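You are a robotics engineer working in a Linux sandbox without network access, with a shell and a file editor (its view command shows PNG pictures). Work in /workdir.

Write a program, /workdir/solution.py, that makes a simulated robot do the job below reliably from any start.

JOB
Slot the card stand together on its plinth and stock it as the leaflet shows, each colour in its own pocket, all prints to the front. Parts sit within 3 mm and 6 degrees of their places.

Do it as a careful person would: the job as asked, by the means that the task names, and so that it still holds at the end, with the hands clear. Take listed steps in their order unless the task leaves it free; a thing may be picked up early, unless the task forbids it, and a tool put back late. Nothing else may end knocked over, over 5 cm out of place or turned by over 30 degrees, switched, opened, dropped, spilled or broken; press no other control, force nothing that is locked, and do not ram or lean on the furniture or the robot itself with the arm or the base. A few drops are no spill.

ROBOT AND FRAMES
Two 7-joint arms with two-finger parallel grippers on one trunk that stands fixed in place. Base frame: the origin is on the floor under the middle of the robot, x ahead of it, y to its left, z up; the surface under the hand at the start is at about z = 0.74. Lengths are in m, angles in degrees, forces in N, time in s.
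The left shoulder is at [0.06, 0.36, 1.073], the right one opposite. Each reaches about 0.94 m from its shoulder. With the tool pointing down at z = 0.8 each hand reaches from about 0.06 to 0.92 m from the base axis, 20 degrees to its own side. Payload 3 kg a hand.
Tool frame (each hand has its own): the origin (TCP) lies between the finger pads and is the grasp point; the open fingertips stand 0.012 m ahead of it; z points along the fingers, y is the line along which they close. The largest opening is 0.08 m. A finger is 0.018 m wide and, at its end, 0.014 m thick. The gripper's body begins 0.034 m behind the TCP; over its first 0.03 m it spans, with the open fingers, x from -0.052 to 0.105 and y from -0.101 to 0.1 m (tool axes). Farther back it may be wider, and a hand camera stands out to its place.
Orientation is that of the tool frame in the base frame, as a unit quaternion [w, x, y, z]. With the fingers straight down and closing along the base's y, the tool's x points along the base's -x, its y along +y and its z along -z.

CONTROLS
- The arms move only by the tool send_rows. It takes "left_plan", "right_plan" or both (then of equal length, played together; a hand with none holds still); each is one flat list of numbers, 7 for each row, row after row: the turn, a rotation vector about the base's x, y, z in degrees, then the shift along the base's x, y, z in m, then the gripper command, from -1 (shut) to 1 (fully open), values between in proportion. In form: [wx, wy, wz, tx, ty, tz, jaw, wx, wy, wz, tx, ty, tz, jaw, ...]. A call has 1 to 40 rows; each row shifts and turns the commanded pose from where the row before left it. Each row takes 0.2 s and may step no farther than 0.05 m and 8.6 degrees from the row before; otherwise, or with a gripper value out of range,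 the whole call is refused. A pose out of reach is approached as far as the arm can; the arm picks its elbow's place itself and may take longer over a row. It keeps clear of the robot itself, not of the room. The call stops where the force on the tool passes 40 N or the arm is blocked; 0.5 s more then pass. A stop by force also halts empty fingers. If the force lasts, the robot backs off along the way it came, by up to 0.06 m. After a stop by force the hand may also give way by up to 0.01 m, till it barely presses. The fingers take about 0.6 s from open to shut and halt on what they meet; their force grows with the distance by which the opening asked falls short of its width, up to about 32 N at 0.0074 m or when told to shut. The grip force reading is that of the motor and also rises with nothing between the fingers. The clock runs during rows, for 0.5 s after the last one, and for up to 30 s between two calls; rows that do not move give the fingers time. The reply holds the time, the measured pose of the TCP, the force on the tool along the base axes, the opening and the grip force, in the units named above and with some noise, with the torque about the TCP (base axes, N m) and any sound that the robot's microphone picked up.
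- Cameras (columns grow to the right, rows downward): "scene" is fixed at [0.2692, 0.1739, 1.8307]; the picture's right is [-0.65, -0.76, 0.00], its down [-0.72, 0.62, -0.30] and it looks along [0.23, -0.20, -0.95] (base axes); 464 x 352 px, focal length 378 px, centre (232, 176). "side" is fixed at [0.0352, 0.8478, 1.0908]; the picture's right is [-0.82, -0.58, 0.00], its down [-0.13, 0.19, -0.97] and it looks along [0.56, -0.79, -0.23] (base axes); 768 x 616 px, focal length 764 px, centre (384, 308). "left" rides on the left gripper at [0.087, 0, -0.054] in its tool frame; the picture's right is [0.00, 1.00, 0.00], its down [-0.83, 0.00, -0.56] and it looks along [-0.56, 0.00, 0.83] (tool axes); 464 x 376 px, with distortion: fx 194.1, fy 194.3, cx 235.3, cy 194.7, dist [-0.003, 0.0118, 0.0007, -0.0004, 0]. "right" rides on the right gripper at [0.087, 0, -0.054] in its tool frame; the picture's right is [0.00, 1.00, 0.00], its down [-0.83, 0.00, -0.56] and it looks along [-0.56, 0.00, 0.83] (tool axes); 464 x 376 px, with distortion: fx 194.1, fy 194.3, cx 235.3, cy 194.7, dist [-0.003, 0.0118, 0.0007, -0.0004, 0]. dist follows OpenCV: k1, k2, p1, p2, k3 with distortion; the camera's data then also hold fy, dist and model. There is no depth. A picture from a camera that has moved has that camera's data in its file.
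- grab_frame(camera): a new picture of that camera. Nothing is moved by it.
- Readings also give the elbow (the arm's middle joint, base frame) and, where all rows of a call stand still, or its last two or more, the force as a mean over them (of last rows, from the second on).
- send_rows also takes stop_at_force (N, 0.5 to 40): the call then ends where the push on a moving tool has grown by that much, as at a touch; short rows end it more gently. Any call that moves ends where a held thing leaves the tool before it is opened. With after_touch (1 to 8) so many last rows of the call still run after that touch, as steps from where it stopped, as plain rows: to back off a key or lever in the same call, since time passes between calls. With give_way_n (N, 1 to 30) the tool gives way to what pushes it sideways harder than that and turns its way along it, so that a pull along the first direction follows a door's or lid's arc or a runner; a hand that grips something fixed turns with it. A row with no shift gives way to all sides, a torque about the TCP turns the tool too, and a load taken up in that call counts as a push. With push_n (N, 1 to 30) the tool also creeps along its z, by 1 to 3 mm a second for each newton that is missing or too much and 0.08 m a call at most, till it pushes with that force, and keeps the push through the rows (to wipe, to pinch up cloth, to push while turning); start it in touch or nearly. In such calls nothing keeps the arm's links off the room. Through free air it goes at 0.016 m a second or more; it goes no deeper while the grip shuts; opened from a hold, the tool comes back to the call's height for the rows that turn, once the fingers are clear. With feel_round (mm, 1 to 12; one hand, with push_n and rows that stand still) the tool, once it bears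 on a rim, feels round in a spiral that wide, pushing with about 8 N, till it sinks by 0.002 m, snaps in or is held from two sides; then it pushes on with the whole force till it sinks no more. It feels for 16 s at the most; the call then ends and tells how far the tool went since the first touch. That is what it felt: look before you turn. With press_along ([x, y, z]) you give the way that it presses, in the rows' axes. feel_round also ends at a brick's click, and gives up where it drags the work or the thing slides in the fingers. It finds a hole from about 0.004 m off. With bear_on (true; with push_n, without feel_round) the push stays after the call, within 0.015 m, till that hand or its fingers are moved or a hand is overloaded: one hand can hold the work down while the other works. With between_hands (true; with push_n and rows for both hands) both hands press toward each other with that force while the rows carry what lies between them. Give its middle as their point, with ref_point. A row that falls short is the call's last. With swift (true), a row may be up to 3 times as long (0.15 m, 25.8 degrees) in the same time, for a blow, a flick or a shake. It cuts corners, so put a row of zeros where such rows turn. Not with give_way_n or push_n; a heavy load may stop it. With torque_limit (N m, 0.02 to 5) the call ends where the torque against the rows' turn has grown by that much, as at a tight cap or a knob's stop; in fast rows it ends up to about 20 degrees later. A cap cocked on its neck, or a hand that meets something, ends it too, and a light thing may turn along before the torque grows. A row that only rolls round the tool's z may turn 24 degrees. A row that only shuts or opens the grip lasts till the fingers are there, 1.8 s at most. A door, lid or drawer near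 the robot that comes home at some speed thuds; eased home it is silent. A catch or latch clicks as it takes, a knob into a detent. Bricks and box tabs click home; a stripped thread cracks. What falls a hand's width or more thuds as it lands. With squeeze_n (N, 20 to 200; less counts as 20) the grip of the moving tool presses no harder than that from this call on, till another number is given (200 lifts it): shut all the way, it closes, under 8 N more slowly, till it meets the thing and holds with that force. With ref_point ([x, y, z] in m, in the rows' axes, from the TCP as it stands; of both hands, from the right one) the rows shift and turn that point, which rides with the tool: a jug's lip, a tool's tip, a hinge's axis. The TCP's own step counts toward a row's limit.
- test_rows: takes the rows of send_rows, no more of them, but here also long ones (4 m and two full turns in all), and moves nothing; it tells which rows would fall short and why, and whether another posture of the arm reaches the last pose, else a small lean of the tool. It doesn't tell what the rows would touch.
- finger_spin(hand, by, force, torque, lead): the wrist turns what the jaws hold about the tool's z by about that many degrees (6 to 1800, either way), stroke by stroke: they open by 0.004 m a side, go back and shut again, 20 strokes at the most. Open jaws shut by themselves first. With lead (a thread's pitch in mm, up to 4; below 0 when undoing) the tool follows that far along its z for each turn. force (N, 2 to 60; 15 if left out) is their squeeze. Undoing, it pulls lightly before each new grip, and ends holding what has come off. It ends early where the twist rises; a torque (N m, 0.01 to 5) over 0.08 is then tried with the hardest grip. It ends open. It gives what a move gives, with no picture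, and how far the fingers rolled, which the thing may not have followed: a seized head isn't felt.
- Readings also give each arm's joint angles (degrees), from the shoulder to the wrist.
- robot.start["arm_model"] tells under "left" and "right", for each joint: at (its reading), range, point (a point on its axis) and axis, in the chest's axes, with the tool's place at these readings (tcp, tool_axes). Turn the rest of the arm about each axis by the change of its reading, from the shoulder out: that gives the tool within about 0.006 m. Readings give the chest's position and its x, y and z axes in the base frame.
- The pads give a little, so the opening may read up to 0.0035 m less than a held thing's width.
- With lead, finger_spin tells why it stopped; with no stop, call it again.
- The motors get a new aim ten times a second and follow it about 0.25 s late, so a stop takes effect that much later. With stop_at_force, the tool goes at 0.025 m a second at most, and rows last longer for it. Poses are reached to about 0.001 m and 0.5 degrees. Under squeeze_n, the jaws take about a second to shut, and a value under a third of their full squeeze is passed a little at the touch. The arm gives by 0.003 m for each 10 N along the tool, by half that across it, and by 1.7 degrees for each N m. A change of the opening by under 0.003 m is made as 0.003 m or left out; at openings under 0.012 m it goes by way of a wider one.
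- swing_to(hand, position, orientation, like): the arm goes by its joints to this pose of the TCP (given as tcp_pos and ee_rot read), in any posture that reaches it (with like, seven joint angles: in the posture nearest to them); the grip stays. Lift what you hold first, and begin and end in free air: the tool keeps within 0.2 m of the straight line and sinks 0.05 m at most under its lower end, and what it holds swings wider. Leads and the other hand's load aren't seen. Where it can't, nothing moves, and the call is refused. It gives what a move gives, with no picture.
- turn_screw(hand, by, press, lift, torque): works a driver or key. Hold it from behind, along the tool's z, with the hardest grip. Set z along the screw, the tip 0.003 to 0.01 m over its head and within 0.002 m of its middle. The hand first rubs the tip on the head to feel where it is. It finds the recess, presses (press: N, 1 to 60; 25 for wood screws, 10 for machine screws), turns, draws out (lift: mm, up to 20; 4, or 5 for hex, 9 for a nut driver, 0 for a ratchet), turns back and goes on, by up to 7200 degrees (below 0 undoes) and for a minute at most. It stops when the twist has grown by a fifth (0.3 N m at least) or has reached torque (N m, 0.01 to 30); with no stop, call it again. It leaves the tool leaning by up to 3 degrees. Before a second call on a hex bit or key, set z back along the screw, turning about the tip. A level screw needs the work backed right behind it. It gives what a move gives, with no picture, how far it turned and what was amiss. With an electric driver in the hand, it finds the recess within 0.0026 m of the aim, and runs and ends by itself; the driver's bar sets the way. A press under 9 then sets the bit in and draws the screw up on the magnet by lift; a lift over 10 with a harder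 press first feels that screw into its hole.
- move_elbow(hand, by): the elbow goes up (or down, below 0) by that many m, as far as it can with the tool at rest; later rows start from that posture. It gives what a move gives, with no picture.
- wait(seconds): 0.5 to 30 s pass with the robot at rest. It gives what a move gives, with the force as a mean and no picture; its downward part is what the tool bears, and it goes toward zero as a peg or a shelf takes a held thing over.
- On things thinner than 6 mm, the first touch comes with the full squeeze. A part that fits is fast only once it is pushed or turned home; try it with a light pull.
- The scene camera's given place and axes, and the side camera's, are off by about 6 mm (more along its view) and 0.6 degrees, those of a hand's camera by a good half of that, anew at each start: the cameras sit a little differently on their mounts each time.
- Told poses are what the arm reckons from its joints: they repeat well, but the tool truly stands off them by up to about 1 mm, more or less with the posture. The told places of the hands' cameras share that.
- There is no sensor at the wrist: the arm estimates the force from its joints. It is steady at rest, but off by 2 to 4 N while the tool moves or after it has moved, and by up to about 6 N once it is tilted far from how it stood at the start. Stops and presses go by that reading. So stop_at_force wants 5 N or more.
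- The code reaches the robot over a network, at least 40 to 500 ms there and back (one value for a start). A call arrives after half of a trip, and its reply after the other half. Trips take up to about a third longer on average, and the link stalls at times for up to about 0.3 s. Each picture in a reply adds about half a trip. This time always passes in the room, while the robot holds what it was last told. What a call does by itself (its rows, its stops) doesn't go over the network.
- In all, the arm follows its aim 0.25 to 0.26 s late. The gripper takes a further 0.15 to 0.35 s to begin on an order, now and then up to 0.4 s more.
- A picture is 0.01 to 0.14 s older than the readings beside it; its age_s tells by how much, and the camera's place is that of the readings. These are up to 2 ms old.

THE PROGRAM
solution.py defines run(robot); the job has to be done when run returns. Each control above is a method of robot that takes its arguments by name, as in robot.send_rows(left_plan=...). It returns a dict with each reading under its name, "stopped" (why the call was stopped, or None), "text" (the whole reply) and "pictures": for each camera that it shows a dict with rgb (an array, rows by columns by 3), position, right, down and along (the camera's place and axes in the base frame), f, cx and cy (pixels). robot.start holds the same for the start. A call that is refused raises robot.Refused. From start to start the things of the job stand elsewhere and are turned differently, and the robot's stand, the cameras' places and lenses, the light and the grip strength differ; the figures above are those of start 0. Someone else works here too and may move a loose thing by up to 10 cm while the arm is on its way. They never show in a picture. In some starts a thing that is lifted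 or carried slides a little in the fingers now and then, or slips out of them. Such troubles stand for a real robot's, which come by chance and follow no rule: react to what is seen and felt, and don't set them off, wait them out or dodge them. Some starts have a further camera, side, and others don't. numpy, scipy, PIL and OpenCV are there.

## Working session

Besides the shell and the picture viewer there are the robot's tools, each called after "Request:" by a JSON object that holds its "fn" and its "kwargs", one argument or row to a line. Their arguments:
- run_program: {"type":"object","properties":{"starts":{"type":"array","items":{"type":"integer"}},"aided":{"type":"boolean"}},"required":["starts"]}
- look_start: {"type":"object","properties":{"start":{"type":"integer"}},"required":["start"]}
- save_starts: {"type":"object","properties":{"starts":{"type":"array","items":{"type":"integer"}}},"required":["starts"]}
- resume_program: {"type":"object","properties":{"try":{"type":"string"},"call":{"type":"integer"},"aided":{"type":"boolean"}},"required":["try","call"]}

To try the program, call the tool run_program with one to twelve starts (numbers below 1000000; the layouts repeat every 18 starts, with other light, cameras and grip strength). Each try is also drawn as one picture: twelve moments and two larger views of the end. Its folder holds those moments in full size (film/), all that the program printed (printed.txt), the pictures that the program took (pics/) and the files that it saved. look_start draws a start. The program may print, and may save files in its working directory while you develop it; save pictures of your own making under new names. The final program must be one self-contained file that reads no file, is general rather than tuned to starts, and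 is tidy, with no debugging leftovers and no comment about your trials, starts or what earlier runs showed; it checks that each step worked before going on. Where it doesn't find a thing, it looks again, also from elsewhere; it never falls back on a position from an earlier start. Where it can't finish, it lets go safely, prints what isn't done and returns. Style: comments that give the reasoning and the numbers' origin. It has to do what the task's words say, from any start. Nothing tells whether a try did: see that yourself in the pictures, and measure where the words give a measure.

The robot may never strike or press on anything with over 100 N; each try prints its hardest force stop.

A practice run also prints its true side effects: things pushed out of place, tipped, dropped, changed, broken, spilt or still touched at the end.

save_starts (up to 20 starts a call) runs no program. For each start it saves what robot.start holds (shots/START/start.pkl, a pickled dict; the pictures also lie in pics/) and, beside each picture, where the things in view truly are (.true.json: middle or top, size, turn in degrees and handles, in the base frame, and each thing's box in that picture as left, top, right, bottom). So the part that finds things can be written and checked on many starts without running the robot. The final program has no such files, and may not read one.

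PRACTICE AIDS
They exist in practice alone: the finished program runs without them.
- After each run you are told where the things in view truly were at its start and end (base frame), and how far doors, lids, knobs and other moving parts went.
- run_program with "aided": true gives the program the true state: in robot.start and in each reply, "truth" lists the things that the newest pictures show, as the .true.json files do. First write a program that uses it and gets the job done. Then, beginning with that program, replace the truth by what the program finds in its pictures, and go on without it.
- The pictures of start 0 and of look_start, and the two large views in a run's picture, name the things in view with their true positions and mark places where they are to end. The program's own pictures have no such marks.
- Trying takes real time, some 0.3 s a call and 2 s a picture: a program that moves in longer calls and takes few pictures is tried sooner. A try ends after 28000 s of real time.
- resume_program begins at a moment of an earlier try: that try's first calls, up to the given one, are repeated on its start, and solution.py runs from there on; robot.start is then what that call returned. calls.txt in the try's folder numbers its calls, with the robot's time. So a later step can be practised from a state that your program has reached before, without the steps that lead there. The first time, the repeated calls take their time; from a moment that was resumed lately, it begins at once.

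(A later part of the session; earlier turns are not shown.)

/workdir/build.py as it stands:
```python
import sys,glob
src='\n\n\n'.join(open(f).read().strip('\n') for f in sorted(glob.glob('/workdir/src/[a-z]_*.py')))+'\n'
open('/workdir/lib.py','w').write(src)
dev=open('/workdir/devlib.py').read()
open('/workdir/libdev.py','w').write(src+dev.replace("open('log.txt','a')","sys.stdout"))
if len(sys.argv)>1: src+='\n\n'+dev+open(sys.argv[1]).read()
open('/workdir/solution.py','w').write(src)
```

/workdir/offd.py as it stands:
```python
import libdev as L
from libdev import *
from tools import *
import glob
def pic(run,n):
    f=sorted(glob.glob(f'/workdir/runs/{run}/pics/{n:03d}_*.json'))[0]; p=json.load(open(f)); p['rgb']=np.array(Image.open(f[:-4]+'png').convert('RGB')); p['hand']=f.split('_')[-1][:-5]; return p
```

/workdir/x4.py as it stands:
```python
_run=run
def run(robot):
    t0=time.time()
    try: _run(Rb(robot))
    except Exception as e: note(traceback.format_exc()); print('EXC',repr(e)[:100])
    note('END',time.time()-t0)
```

```bash
cd /workdir && ls && wc -l src/* && python build.py x4.py && timeout 500 python smoke.py "[0]" 2>&1 | tail -20
```

```text
__pycache__
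b0_flat.txt
b1_flat.txt
bench.py
build.py
cal0.pkl
cal1.pkl
chk.py
core0.py
data
det.sh
dev.py
devlib.py
drop.json
e1.py
e10.py
e11.py
e12.py
e13.py
e14.py
e15.py
e16.py
e17.py
e18.py
e19.py
e2.py
e20.py
e21.py
e22.py
e23.py
e24.py
e25.py
e26.py
e27.py
e28.py
e29.py
e3.py
e30.py
e31.py
e32.py
e33.py
e34.py
e35.py
e36.py
e37.py
e38.py
e39.py
e4.py
e5.py
e6.py
e7.py
e8.py
e9.py
ed.py
ev.sh
exp.py
faces.pkl
ins.sh
lg.sh
lib.py
libdev.py
log0.pkl
log1.pkl
m1.py
m2.py
meas.py
off.py
offd.py
par.sh
pics
resume.json
rs.py
runs
sh.sh
shots
sizes.py
sl.sh
slips.py
smoke.py
solution.py
src
src_bak1
src_bak10
src_bak11
src_bak12
src_bak13
src_bak14
src_bak2
src_bak3
src_bak4
src_bak5
src_bak6
src_bak7
src_bak8
src_bak9
start0
t.py
t10.py
t100.py
t101.py
t102.py
t103.py
t104.py
t105.py
t106.py
t107.py
t108.py
t109.py
t11.py
t110.py
t111.py
t112.py
t113.py
t114.py
t115.py
t116.py
t117.py
t118.py
t119.py
t12.py
t120.py
t121.py
t122.py
t123.py
t124.py
t125.py
t126.py
t127.py
t128.py
t129.py
t13.py
t130.py
t131.py
t132.py
t133.py
t134.py
t135.py
t136.py
t137.py
t14.py
t15.py
t16.py
t17.py
t18.py
t19.py
t2.py
t20.py
t21.py
t22.py
t23.py
t24.py
t25.py
t26.py
t27.py
t28.py
t3.py
t30.py
t31.py
t32.py
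t33.py
t34.py
t35.py
t36.py
t37.py
t38.py
t39.py
t4.py
t40.py
t41.py
t42.py
t43.py
t44.py
t45.py
t46.py
t5.py
t6.py
t69.py
t7.py
t8.py
t85.py
t87.py
t9.py
t90.py
t91.py
t92.py
t93.py
t94.py
t95.py
t96.py
t_det.py
tools.py
tpost.py
tr.sh
ttab.py
v
vend.py
vfin.py
vm.py
vo.py
vs.py
vv.py
x1.py
x10.py
x11.py
x2.py
x3.py
x4.py
x5.py
x6.py
x7.py
x8.py
x9.py
x_collect.py
    83 src/a_head.py
   128 src/b_parts.py
   147 src/c_body.py
   236 src/d_sight.py
   533 src/e_find.py
   115 src/f_arm.py
   263 src/g_cell.py
    91 src/h_plan.py
   354 src/i_watch.py
   846 src/j_job.py
  2796 total
           ~^^^^^^^^^^
  File "/workdir/libdev.py", line 2699, in install
    self.advance(thing, seat)
    ~~~~~~~~~~~~^^^^^^^^^^^^^
  File "/workdir/libdev.py", line 2882, in g
    try: r=f(s,*a,**k)
           ~^^^^^^^^^^
  File "/workdir/libdev.py", line 2639, in advance
    seen[moved] = self.inspect(moved, move.arm)
                  ~~~~~~~~~~~~^^^^^^^^^^^^^^^^^
  File "/workdir/libdev.py", line 2882, in g
    try: r=f(s,*a,**k)
           ~^^^^^^^^^^
  File "/workdir/libdev.py", line 1934, in inspect
    self.find_in_place(thing, views)
    ~~~~~~~~~~~~~~~~~~^^^^^^^^^^^^^^
  File "/workdir/libdev.py", line 1769, in find_in_place
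    rivals = [thing.berth @ turn("xy"[along], lean) @ shift(*mm * np.eye(3)[along])
              ~~~~~~~~~~~~^~~~~~~~~~~~~~~~~~~~~~~~~
ValueError: matmul: Input operand 0 does not have enough dimensions (has 0, gufunc core with signature (n?,k),(k,m?)->(n?,m?) requires 1)
```

```bash
cd /workdir && grep -n "berth" src/*.py smoke.py devlib.py; cat smoke.py; cat src/i_watch.py
```

```text
src/d_sight.py:22:    berth = None  # where it stood in the rack
src/e_find.py:352:            part.berth = shift(0, y, 8) @ turn("z", -90 * (part.shape is CHEEK))
src/e_find.py:353:            part.parent, part.local = rack, part.berth
src/i_watch.py:169:            rivals = [thing.berth @ turn("xy"[along], lean) @ shift(*mm * np.eye(3)[along])
src/i_watch.py:269:        for base, place in ((scene.plinth, thing.seat), (scene.rack, thing.berth)):
# kinematic dry run: ideal robot, ideal sight; exercises travel, planner and the job's control flow
from offd import *
import sys,time
OUT=[]; L.note=lambda *a:OUT.append(' '.join(map(str,a))); L.snap=lambda *a:None
class Dry:
    class Refused(Exception): pass
    def __init__(s,n): s.start=load(n); s.n=0
    def st(s,a,T,q):
        x,y,z,w=Rotation.from_matrix(T[:3,:3]).as_quat(); h=a.name; s.n+=1
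        return {h+'_tcp_pos':T[:3,3],h+'_ee_rot':[w,x,y,z],h+'_joint angles':q/DEG,h+'_finger_gap':max(a.opening,a.grasp.width if a.opening==0 else 0)*MM,'stopped':None}
    def send_rows(s,left_plan=None,right_plan=None,**k):
        touch=0; a=s.J.left if left_plan else s.J.right; T=a.aim
        q,re=a.model.solve(T,a.joints); r=s.st(a,T,q[0]); a.aim=T
        if touch: r['stopped']='as much as was asked'
        if re[0]<0: r['out of reach']=1; OUT.append('OUT OF REACH')
        return r
    def swing_to(s,hand,position,orientation,like):
        a=getattr(s.J,hand); w,x,y,z=orientation
        return s.st(a,pose(position,Rotation.from_quat([x,y,z,w]).as_matrix()),np.array(like)*DEG)
Hands.lower=staticmethod(lambda arm,tool:arm.line(tool) or True)
class V0:
    def __init__(s,arm): s.eye=put(arm.tool,CAMERA[:3,3]); s.stand=Link(np.eye(4))
L.fit=lambda views,shown,free,scene,reaches=0:{t:(1,100) for t in shown}
Cell.shoot=lambda s,arm:V0(arm); Scene.read_print=lambda s,p,V:setattr(p,'read',p.read or p.T[2,1]<.5); Scene.colour_fits=lambda *a:True; Scene.orient=lambda *a:None
for n in eval(sys.argv[1]) if len(sys.argv)>1 else [0]:
    R=Dry(n); J=R.J=Job(R); S=J.scene; t0=time.time(); OUT.clear(); P=pickle.load(open(f'/workdir/data/s{n}.pkl','rb'))
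    try:
        J.unseen=270; J.sweep(0)
        for t in S.things: t.local=P.get(t.name)
        for t in S.racked: t.attach(S.rack)
        for p in S.packs:
            if p.T[2,2]<-.9: p.local=p.local@turn('y',180)
        J.unseen=0; J.stock=[S.packs[i] for i in (0,2,4,1,3,5)]
        for st in J.steps(): J.install(*st); J.done.append(st)
        J.check_stand(); assert not J.unseated(); J.stand_clear()
        res='ok'
    except Trouble as e: res='FAIL '+str(e)
    print(n,res,R.n,'calls',[o.split()[1] for o in OUT if 'SETDOWN' in o],[o[8:60] for o in OUT if 'TROUBLE' in o or 'OUT OF' in o][:4],round(time.time()-t0),flush=True)
    open(f'/workdir/v/smoke{n}.txt','w').write('\n'.join(OUT))
# ---------------------------------------------------------------- knowing where things are

# Places on the table (x, y to the arm's own side) and the tool's tilt for each. Seen from 0.44 m
# they cover all that the arms reach, and every place there from several sides.
SWEEP = ((0.45, 0.1, 5), (0.67, 0.02, 0), (0.71, 0.2, 15), (0.67, 0.48, 15), (0.46, 0.36, 8), (0.34, 0.45, 25))
ON_TABLE = spread((10, 10, 0), (0, 0, 3))  # a thing that lies flat, roughly placed
IN_RACK = spread((0.8, 0.8, 0.3), 0.4)     # the play between the rack's posts
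MOUNT = spread(4, 0.5)                     # a hand camera's told place, from the task
STAND = spread(0.4, 0.06)                  # the arm's own error, from posture to posture
STAND_PLAY = spread((1.5, 1.5, 0.3), (0.05, 0.05, 0.7))  # the loose plinth, from look to look
BASE_PLAY = spread((2, 2, 0.3), (0.1, 0.1, 1))           # the same for a quick check in any view
FEW = 25  # edge samples; fewer tell nothing


def seat_play(thing):
    """How far a part that rests in its place can be off, by the room round it."""
    if thing.shape is PACK:
        return spread((2, 2, 0.05), (1, 0.5, 1.5))
    return spread((1.5 if thing.shape is SHELF else 0.4, 0.4, 0.05), 0.5)


def lengthwise(thing):
    """Rival poses for a board. Its long edges bear out any of them; only its ends tell."""
    return [thing.local @ shift(mm) for mm in range(-35, 36, 7) if mm and thing.shape in BOARDS]


def levelled(thing):
    """A thing's pose, turned about its middle so that its most nearly level face is level."""
    up, middle = thing.T[2, :3], pose(thing.shape.middle)
    tilt = Rotation.align_vectors([up], [np.sign(up) * (abs(up) == abs(up).max())])[0]
    return thing.T @ middle @ pose(axes=tilt.as_matrix()) @ inv(middle)


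class StandMoved(Trouble):
    """The plinth is not where it was last measured."""


class Watch(Cell):
    """Finds the things and keeps track of them."""

    stock = None  # the packs, in the order of the pockets

    def sweep(self, yaw):
        views = []
        for arm in self.arms[::-1]:
            self.park(self.other(arm))
            for x, y, tilt in SWEEP:
                tool = viewing(np.array([x, y * arm.model.side, TABLE]), yaw, tilt, 0.44)
                with contextlib.suppress(NoWay):
                    if arm.model.solve(tool)[1][0] > 0:
                        self.travel(arm, tool)
                        views.append(self.shoot(arm))
        return views

    def calibrate(self, views):
        """Fits the plinth and the cameras' true places on the hands to close views from all sides."""
        plinth, scene = self.scene.plinth, self.scene.known()
        free = {plinth: ON_TABLE, **{arm.mount: MOUNT for arm in self.arms}}
        trials, guess = [], plinth.local
        for yaw in (0, 90, 180, 270):  # close views settle which side is the front
            for link in free:
                link.local = guess @ turn("z", yaw) if link is plinth else np.eye(4)
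            sight = fit(views, [plinth], free, scene, (14, 12, 10, 8, 8, 6, 6, 4, 4, 3, 2, 1.5))
            trials.append((sight[plinth][0], yaw, [link.local for link in free]))
        for link, local in zip(free, max(trials)[2]):
            link.local = local
        free.update({plinth: spread(0.5, 0.1), **{view.stand: STAND for view in views}})
        if fit(views, [plinth], free, scene, (2, 1.5, 1.5))[plinth][0] < 0.7:
            raise Trouble("the plinth is not where it was first seen")

    def survey(self, yaw):
        """Finds everything anew, with the cameras turned by `yaw` for the first look round."""
        scene = self.scene = Scene()
        self.unseen = 270  # the leaflet
        views = self.sweep(yaw)
        if not (scene.find_plinth(views) and scene.find_leaflet(views)):
            raise Trouble("the plinth or the leaflet is not in sight")
        self.unseen = 120  # a cheek in the rack
        close = []
        for arm in self.arms:
            self.park(self.other(arm))
            close += self.look_round(arm, outline(scene.plinth), 0.21, 4)
        self.calibrate(close)
        views += close
        if not scene.find_rack(views):
            raise Trouble("the rack is not in sight")
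        for thing in scene.packs + scene.shelves:
            if not scene.find_loose(thing, views):
                views += self.sweep(yaw + 40)
                if not scene.find_loose(thing, views):
                    raise Trouble(f"the {thing.name} is not in sight")
        scene.find_tray(views)
        scene.find_leaflet(views)
        scene.find_table(views)
        self.unseen = 0
        close = self.look_round(self.arm_for(scene.rack.T[:3, 3]), outline(scene.rack), 0.3, 2)
        # All things in all views at once pin the cameras down better than the plinth alone does.
        bases = [scene.plinth, scene.rack, *scene.shelves, *scene.packs]
        fit(views + close, bases + scene.racked,
            {**dict.fromkeys(bases, spread((3, 3, 0.3), (0.05, 0.05, 1.5))), **{arm.mount: MOUNT for arm in self.arms},
             **{view.stand: STAND for view in views + close}}, scene.known())
        self.stock = scene.read_map(views) or self.read_map_closely()
        return views

    def read_map_closely(self):
        leaflet = self.scene.leaflet
        cells = put(leaflet.T, np.array([[x, -1, z] for x, z in MAP_CELLS]) * MM)
        views = self.look_round(self.arm_for(cells[0]), cells, 0.25, 3)
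        stock = self.scene.find_leaflet(views) and self.scene.read_map(views)
        if not stock:
            raise Trouble("the leaflet's map cannot be read")
        return stock

    def still_there(self, thing, views, play, enough=0.55):
        """Fits a thing, with what rides on it, near its last pose. Says whether it is there;
        otherwise, or if the views show too little of it to tell, it keeps that pose."""
        before = thing.local
        share, count = self.sighting(thing, views, play)
        there = count >= FEW and share > enough
        if not there:
            thing.local = before
        return there

    def missed(self, thing, views, play, enough=0.45):
        """Whether the views show a thing's place, but not the thing. One that has left its place
        still bears out a quarter to a third of its edges by chance."""
        before = thing.local
        share, count = self.sighting(thing, views, play)
        thing.local = before
        return count >= FEW and share < enough

    def sighting(self, thing, views, play):
        sights = fit(views, self.scene.family(thing), {thing: play}, self.scene.known()).values()
        return share_of(sights), sum(count for _, count in sights)

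    def share(self, thing, views, play, reaches=(4, 3, 1.5)):
        """Fits a part, and returns the share of its edges that the views then bear out."""
        return fit(views, [thing], {thing: play}, self.scene.known(), reaches)[thing][0]

    def best_guess(self, thing, views, play, rivals, rival_play):
        """Fits a part from its pose and from rival ones. A rival has to do clearly better,
        since labels, creases and shadows bear out some of a wrong pose too."""
        to_beat, best = self.share(thing, views, play) + 0.13, thing.local
        for thing.local in rivals if to_beat < 1 else ():
            now = self.share(thing, views, rival_play)
            if now > to_beat:
                to_beat, best = now, thing.local
        thing.local = best

    def find_in_seat(self, thing, views):
        """A shelf or a pack may have been pushed along. A flat part may hang on its slot's rim,
        or lie along its slot a little, with one end on the rim and the other one in."""
        offsets, play = [shift(5), shift(-5)], seat_play(thing)
        if thing in self.scene.racked:
            along = np.eye(3)[int(thing.shape is CHEEK)]
            tilt = np.cross(along, [0, 0, 1]) * 5.5 * MM / (thing.shape.high @ along)
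            offsets = [shift(z=10.5)] + [from_twist(np.r_[side * along * mm * MM + [0, 0, 5.5 * MM], side * tilt])
                                         for side in (1, -1) for mm in (2, 7)]
            play = play + spread(2 * along, np.sign(abs(tilt)))
        rivals = [thing.local @ T for T in offsets] + [T @ shift(z=10.5) for T in lengthwise(thing)]
        self.best_guess(thing, views, seat_play(thing), rivals, play)

    def find_in_place(self, thing, views):
        """In the stand, or in the rack, whose posts let a part slide along and lean by 2 degrees."""
        if thing.parent is self.scene.plinth:
            self.find_in_seat(thing, views)
        elif thing.parent is self.scene.rack:
            along = int(thing.shape is CHEEK)
            rivals = [thing.berth @ turn("xy"[along], lean) @ shift(*mm * np.eye(3)[along])
                      for lean in (0, 2, -2) for mm in (0, 7, -7, 14, -14)]
            self.best_guess(thing, views, IN_RACK, rivals, spread((2, 2, 0.3), 0.7))

    def loose_things(self):
        return [thing for thing in self.scene.shelves + self.scene.packs + self.scene.racked
                if thing.local is not None and thing.parent is None]

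    def arm_for(self, place):
        """The arm to look at a place: the one on that side, unless it has a part in its hand."""
        near = self.left if place[1] > 0.1 else self.right
        return self.other(near) if self.load(near) else near

    def look_about(self, place, distance):
        """Three views of the table round a place, from above anything that may stand there."""
        span = distance - 0.18  # of the table that a view takes in, to either side
        around = np.insert(grid(place[:2, None] + [-span, 1.1 * span], span / 2), 2, TABLE + 0.025, axis=2)
        self.unseen = 120
        try:
            return self.look_round(self.arm_for(place), around.reshape(-1, 3), distance, 3)
        finally:
            self.unseen = 0

    @staticmethod
    def lose(thing):
        if thing.local is not None:
            thing.last, thing.local, thing.parent, thing.read = thing.T, None, None, False

    def search(self, thing):
        """Finds a thing that has left its place: first close by, then all over the table."""
        self.lose(thing)
        if self.search_near(thing, put(thing.last, thing.shape.middle)):
            return
        for views in map(self.sweep, (0, 40)):
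            # From afar, the room beyond the table can pass for a part; close views have to agree.
            if self.scene.find_loose(thing, views, heights=(0.03, 0.08)):
                place, thing.local = put(thing.T, thing.shape.middle), None
                if self.search_near(thing, place):
                    return
        raise Trouble(f"the {thing.name} is not to be found")

    def search_near(self, thing, place):
        region = np.clip(place[:2, None] + [-0.16, 0.16], *np.array(Scene.REGION).T[..., None])
        for distance in (0.3, 0.22):
            views = self.look_about(place, distance)
            self.review_bases(views)
            if not self.fell_back(thing, views):
                finds = [(self.share(thing, views, spread(0.3, 0.3)), thing.local)
                         for find in (self.scene.find_loose, self.scene.find_outline)
                         if find(thing, views, region, (0.02, 0.06, 0.1, 0.15))]
                thing.local = max(finds, key=lambda found: found[0], default=(0, None))[1]
            if thing.local is not None:
                self.settle(thing, views)
                return True
        return False

    def settle(self, thing, views):
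        """Mends what a fit leaves open for a flat part: where its ends are, which way round it is, and
        the tilt and height of one that lies, since a pinch has only 2 mm to spare. Unless the views
        speak against it, such a part rests on what is known to be under it."""
        if thing.shape in BOARDS and thing.parent is None:
            self.best_guess(thing, views, spread(0.3, 0.3), lengthwise(thing), spread(2, 2))
        if self.lies(thing):
            close, fitted = self.share(thing, views, spread(0.3, 0.3)), thing.T
            # One end may be propped up by more than a close fit spans.
            wide = self.share(thing, views, spread(6, 6), (10, 8, 6, 6, 4, 4, 3, 2, 1.5))
            thing.local = fitted = best = thing.T if wide > close + 0.04 else fitted
            to_beat = max(close, wide) - 0.08
            for rim in (3, 0) if self.lies(thing) else ():  # its outer 3 mm may bear on a thing, or only touch it
                thing.local = self.rested(thing, fitted, rim)
                now = self.share(thing, views, self.play_of(thing, 3))
                if now > to_beat:
                    to_beat, best = now + 0.03, self.rested(thing, thing.T, rim)
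            thing.local = best
        if thing.shape is SIGN or thing.shape in BOARDS and thing.parent is None:
            self.scene.orient(thing, views)

    def lies(self, thing):
        """Whether it is a loose flat part, within 25 degrees of level."""
        return thing in self.scene.racked and not thing.parent and abs(thing.T[2, :3] @ thing.shape.across) > 0.9

    def rested(self, thing, T, rim):
        """The pose near T in which a lying part has its middle as low as the ground lets it.
        Ground up to 6 mm above its underside counts, as a fit may be that much too low."""
        points, normals = thing.shape.skin(4)
        points = points[normals @ T[2, :3] < -0.8 * np.linalg.norm(normals, axis=1)]
        round_them = points[:, None] + np.r_[np.eye(3), -np.eye(3)] * (1 - thing.shape.across) * rim * MM
        inner = (Solids([(thing.shape.boxes, np.eye(4))]).to_points(round_them).min(2) < 0.1 * MM).all(1)
        points = put(T, points[inner])
        middle = points.mean(0)
        drops = self.obstacles(thing, self.scene.leaflet).drops(points + [0, 0, 6 * MM]) - 6 * MM
        # Each point sinks by the middle's share and by the slope along x and y.
        sink, a, b = linprog([-1, 0, 0], np.c_[np.ones(len(points)), (points - middle)[:, :2]], drops,
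                             bounds=(None, None)).x
        return pose(middle) @ from_twist([0, 0, -sink, -b, a, 0]) @ pose(-middle) @ T

    def fell_back(self, thing, views):
        """Among parts of its own colour only its edges show a part. So if it was lost over its seat
        or over its place in the rack, it is tried there by those."""
        scene = self.scene
        for base, place in ((scene.plinth, thing.seat), (scene.rack, thing.berth)):
            if place is not None and np.linalg.norm((base.T @ place - thing.last)[:2, 3]) < 0.04:
                thing.local, thing.parent = place, base
                self.find_in_place(thing, views)
                if self.still_there(thing, views, self.play_of(thing, 0), 0.7) and scene.colour_fits(thing, views):
                    return True
        thing.local, thing.parent = None, None
        return False

    def search_base(self, base):
        """Finds the plinth or the rack anew, and returns how far it has moved (mm or degrees).
        If no place is any better, it is the parts on it that are amiss, and it keeps its pose."""
        before = base.T
        for distance in (0.34, 0.42):
            if self.scene.find_base(base, self.look_about(before[:3, 3], distance)):
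                break
        return max(apart(before, base.T))

    def review_bases(self, views):
        """Finds the rack or the plinth anew if the views miss it; returns how far one has moved.
        Moved by a few mm, they still bear out 0.6 of their edges, as so many run side by side."""
        moved = 0
        for base in (self.scene.rack, self.scene.plinth):
            if self.missed(base, views, BASE_PLAY, 0.68):
                moved = max(moved, self.search_base(base))
        return moved

    def review(self, views, *but):
        """Things may have been moved: looks for each that the views miss in its place."""
        for thing in self.loose_things():
            if thing not in but and self.missed(thing, views, spread(2, 2)):
                self.inspect(thing, self.arm_for(thing.T[:3, 3]))

    def review_round(self, place):
        views = self.look_about(place, 0.3)
        self.review_bases(views)
        self.review(views)

    def play_of(self, thing, mm):
        """How far a part may be from where it was last seen: `mm` if nothing holds it."""
        if thing.parent is self.scene.rack:
            return IN_RACK
        if self.lies(thing):  # the ground has settled its tilt and height
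            return spread(np.where(thing.shape.across, 0.02, mm), np.where(thing.shape.across, mm, 0.02))
        return seat_play(thing) if thing.parent else spread(mm, mm)

    def enough(self, thing):
        """The share of a part's edges that has to show. Half of them or more are borne out by the dark
        slot of a sign that has toppled, and by the long edges of a board that hangs askew in the stand.
        In the rack, the top of a white board is lost against the table."""
        if thing.parent is self.scene.plinth and (thing.shape is SIGN or thing.shape in BOARDS):
            return 0.68 if thing.shape is SIGN else 0.75
        return 0.45 if thing.parent is self.scene.rack and thing.colour == "white" else 0.55

    def inspect(self, thing, arm):
        """Close views of a thing, and its pose from them."""
        for attempt in range(3):
            if thing in self.scene.racked:
                # Seen edge-on, a flat part would not show where it stands along its slot.
                normal = thing.T[:3, :3] @ thing.shape.across
                views = self.look_round(arm, outline(thing), 0.2, 1 if thing.parent and not attempt else 2,
                                        lambda d: min(abs(d @ normal), 0.5))
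            else:
                views = self.look_round(arm, outline(thing), 0.18, 2)
            self.review_bases(views)
            self.find_in_place(thing, views)
            # Deep shade hides a colour, but then nearly all of the edges have to show.
            if (self.still_there(thing, views, self.play_of(thing, 4) if thing.parent else spread(4, 4), self.enough(thing))
                    and (self.scene.colour_fits(thing, views) or self.still_there(thing, views, spread(0.3, 0.3), 0.9))):
                self.settle(thing, views)
                return views + (self.read_label(thing, arm, views) if thing.shape is PACK else [])
            if attempt or not (thing.parent and self.search_base(thing.parent) > 1.2):
                self.search(thing)
        raise Trouble(f"the {thing.name} does not show clearly")

    def read_label(self, pack, arm, views):
        """Settles which way round a pack is, if need be with more views, which it returns."""
        self.scene.read_print(pack, views)
        more = []
        while not pack.read and len(more) < 2 and pack.T[2, 1] < 0.5:  # no view gets under a pack
            front = -pack.T[:3, 1]
            marks = put(pack.T, np.array([[x, -14, z] for x in (-15, 15) for z in (-30, 22, 38)]) * MM)
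            more.append(self.look_at(arm, marks, 0.15 + 0.04 * len(more), lambda d: 3 * min(d @ front, 0.75)))
            self.still_there(pack, views + more, spread(1, 1))
            self.scene.read_print(pack, views + more)
        return more
```

```bash
cd /workdir && cat src/a_head.py src/b_parts.py
```

```text
"""Slots the card stand together on its plinth and stocks it as its leaflet shows."""
import collections
import contextlib
import copy
import functools
import itertools

import cv2
import numpy as np
from scipy.optimize import linprog
from scipy.spatial.transform import Rotation

MM = 0.001
DEG = np.pi / 180
TABLE = 0.74  # height of the table top, from the task
HANDS = ("left", "right")


# ---------------------------------------------------------------- poses (4 x 4 matrices)

def pose(place=(0, 0, 0), axes=None):
    out = np.eye(4)
    out[:3, 3] = place
    if axes is not None:
        out[:3, :3] = axes
    return out


def shift(x=0.0, y=0.0, z=0.0):
    """A shift, in mm."""
    return pose(np.array([x, y, z]) * MM)


def turn(axis, degrees):
    return pose(axes=Rotation.from_euler(axis, degrees, degrees=True).as_matrix())


def inv(T):
    return np.linalg.inv(T)


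def put(T, points):
    return np.asarray(points) @ T[:3, :3].T + T[:3, 3]


def from_twist(v):
    """The pose of a shift (m) and a rotation vector (rad); also for a stack of them."""
    v = np.asarray(v, float)
    out = np.zeros(v.shape[:-1] + (4, 4))
    out[..., :3, :3] = Rotation.from_rotvec(v[..., 3:].reshape(-1, 3)).as_matrix().reshape(v.shape[:-1] + (3, 3))
    out[..., :3, 3] = v[..., :3]
    out[..., 3, 3] = 1
    return out


def to_twist(T):
    return np.r_[T[:3, 3], Rotation.from_matrix(T[:3, :3]).as_rotvec()]


def apart(A, B):
    """Distance (mm) and angle (degrees) between two poses."""
    v = to_twist(inv(A) @ B)
    return np.linalg.norm(v[:3]) / MM, np.linalg.norm(v[3:]) / DEG


def between(A, B, share):
    return A @ from_twist(to_twist(inv(A) @ B) * share)


def heading(T):
    """Direction of the x axis, seen from above, in degrees."""
    return np.arctan2(T[1, 0], T[0, 0]) / DEG


def raised(T, mm):
    return shift(z=mm) @ T


def boxes_mm(rows):
    """Boxes as (n, axis, low/high) in m, from rows [x0, x1, y0, y1, z0, z1] in mm."""
    return np.array(rows, float).reshape(-1, 3, 2) * MM


# ---------------------------------------------------------------- the parts
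# Sizes are in mm, measured in close-ups of the hand cameras. In a part's own frame x points
# to the right, y to the rear and z up, as it is to stand in the finished stand.

class Shape:
    """A solid of boxes less cut-outs. `edges` holds, for each sharp edge, its two ends and
    the outward normals of the two faces that meet there."""

    def __init__(self, solid, cut=()):
        solid, cut = boxes_mm(solid), boxes_mm(cut)
        lines = [np.unique(np.round(np.r_[solid[:, a].ravel(), cut[:, a].ravel()], 8))
                 for a in range(3)]
        middles = np.stack(np.meshgrid(*[(g[1:] + g[:-1]) / 2 for g in lines], indexing="ij"), -1)

        def inside(boxes):
            m = middles[..., None, :]
            return ((m > boxes[:, :, 0]) & (m < boxes[:, :, 1])).all(-1).any(-1)

        full = inside(solid) & ~inside(cut)
        self.hull = solid
        self.boxes = self._merge(full, lines)
        self.edges = self._sharp_edges(full, lines)
        self.low, self.high = solid[:, :, 0].min(0), solid[:, :, 1].max(0)
        self.middle = (self.low + self.high) / 2
        self.across = np.eye(3)[(self.high - self.low).argmin()]  # the way it is thinnest
        self.corners = self.edges[:, :2].reshape(-1, 3)

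    def skin(self, pitch):
        """Points about `pitch` mm apart all over the surface, and their normals times their areas."""
        points, normals = [], []
        for box in self.boxes:
            size = box[:, 1] - box[:, 0]
            counts = np.ceil(size / (pitch * MM)).astype(int)
            for a, side in np.ndindex(3, 2):
                ticks = [box[i, 0] + (np.arange(n) + 0.5) * size[i] / n for i, n in enumerate(counts)]
                ticks[a] = box[a, side]
                face = np.stack(np.meshgrid(*ticks), -1).reshape(-1, 3)
                points.append(face)
                normals.append(np.tile(np.eye(3)[a] * (2 * side - 1) * size.prod() / size[a] / len(face),
                                       (len(face), 1)))
        points, normals = np.concatenate(points), np.concatenate(normals)
        bare = Solids([(self.boxes, np.eye(4))]).to_points(points + np.sign(normals) * 0.2 * MM).min(1) > 0
        return points[bare], normals[bare]

    @staticmethod
    def _merge(full, lines):
        boxes, left = [], full.copy()
        for first in np.argwhere(full):
            if left[tuple(first)]:
                end = first + 1
                for a in range(3):
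                    while end[a] < full.shape[a]:
                        end[a] += 1
                        if not full[tuple(map(slice, first, end))].all():
                            end[a] -= 1
                            break
                left[tuple(map(slice, first, end))] = False
                boxes.append([[lines[a][first[a]], lines[a][end[a]]] for a in range(3)])
        return np.array(boxes)

    @staticmethod
    def _sharp_edges(full, lines):
        # A grid line is an outer edge where just one of the four cells round it is solid.
        padded, edges = np.pad(full, 1), []
        for a in range(3):
            b, c = (a + 1) % 3, (a + 2) % 3
            cells = padded.transpose(a, b, c)
            for j, k in np.ndindex(len(lines[b]), len(lines[c])):
                last = None
                for i in range(len(lines[a]) - 1):
                    four = cells[i + 1, j:j + 2, k:k + 2]
                    normals = tuple(1 - 2 * np.argwhere(four)[0]) if four.sum() == 1 else None
                    if normals and normals == last:
                        edges[-1][1, a] = lines[a][i + 1]
                    elif normals:
                        edge = np.zeros((4, 3))
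                        edge[:2, a] = lines[a][i:i + 2]
                        edge[:2, b], edge[:2, c] = lines[b][j], lines[c][k]
                        edge[2, b], edge[3, c] = normals
                        edges.append(edge)
                    last = normals
        return np.array(edges)


CHEEK_X, CHEEK_Y = 70, 11  # middle of a long slot in the plinth
SIGN_Y = -74               # middle of the short slot
SLOT, SLOT_DEPTH = 2.9, 11  # half the width of every slot and notch; the parts are 5 mm thick
NOTCH_Y = (-54, -18, 18, 54)              # a cheek's notches, front to rear
NOTCH_FLOOR = (23.3, 23.3, 53.3, 83.3)
STEP_TOP = (37.3, 37.3, 67.3, 97.3, 109.3)  # front post, three steps, rear post
BOARD_HEIGHT = (58, 88, 88, 99.1)
BOARD_NOTCH = 10


def board_shape(height):
    shape = Shape([[-98, 98, -2.5, 2.5, 0, height]],
                  [[x - SLOT, x + SLOT, -2.5, 2.5, 0, BOARD_NOTCH] for x in (-CHEEK_X, CHEEK_X)])
    # The top corners are rounded over 6 mm, so no edge runs into them.
    ends = shape.edges[:, :2]
    corner = (abs(ends[..., 0]) > 97 * MM) & (ends[..., 2] > (height - 1) * MM)
    along = np.sign(ends[:, ::-1] - ends)
    ends += along * corner[..., None] * 6 * MM
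    shape.edges = shape.edges[~(corner.all(1) & (along[:, 0, 1] != 0))]
    return shape


PLINTH = Shape([[-100, 100, -89, 89, -16, 0]],
               [[x - SLOT, x + SLOT, CHEEK_Y - 68.4, CHEEK_Y + 68.4, -SLOT_DEPTH, 0]
                for x in (-CHEEK_X, CHEEK_X)]
               + [[-35.4, 35.4, SIGN_Y - SLOT, SIGN_Y + SLOT, -SLOT_DEPTH, 0]])
CHEEK = Shape([[-2.5, 2.5, a, b, 0, top]
               for a, b, top in zip((-68,) + NOTCH_Y, NOTCH_Y + (68,), STEP_TOP)],
              [[-2.5, 2.5, y - SLOT, y + SLOT, floor, 110] for y, floor in zip(NOTCH_Y, NOTCH_FLOOR)])
BOARDS = [board_shape(height) for height in BOARD_HEIGHT]
SIGN = Shape([[-35, 35, -2.5, 2.5, 0, 44]])
SHELF = Shape([[-90.5, 90.5, -14.7, 14.7, 0, 5], [-2.5, 2.5, -14.7, 14.7, 0, 60],
               [-90.5, -85.5, -14.7, 14.7, 0, 30], [85.5, 90.5, -14.7, 14.7, 0, 30]])
PACK = Shape([[-38, 38, -12, 12, -50, 50]])  # the print is on the face y = -12
RACK = Shape([[-118, 118, -158, 158, 0, 8]])
RACK_Y = range(-135, 136, 45)  # where it holds the flat parts upright, each between two pairs of posts
RACK_POSTS = boxes_mm([[x - 7, x + 7, y + a, y + a + 5.5, 8, 22] for y in RACK_Y for a in (-8.5, 3)
                       for x in np.array([1, -1]) * (22 if y == RACK_Y[0] else 39.5)])
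TRAY = Shape([[-120, 120, -162.5, 162.5, 0, 8]])
# The leaflet's face is y = 0 and leans back by 30 degrees; the box takes in its prop as well.
LEAFLET = Shape([[-211, 211, 0, 90, 0, 300]])
MAP_CELLS = [(x, z) for z in (35, 49, 63) for x in (85, 118)]  # front left ... rear right
```

```bash
cd /workdir && grep -n "attach(" src/*.py; sed -i 's/for t in S.racked: t.attach(S.rack)/for t in S.racked: t.attach(S.rack); t.berth=t.local/' smoke.py; timeout 500 python smoke.py "[0]" 2>&1 | tail -20
```

```text
src/d_sight.py:17:    def attach(self, parent):
src/j_job.py:69:        thing.attach(arm)
src/j_job.py:340:        thing.attach(base)
0 ok 399 calls [] [] 82
```

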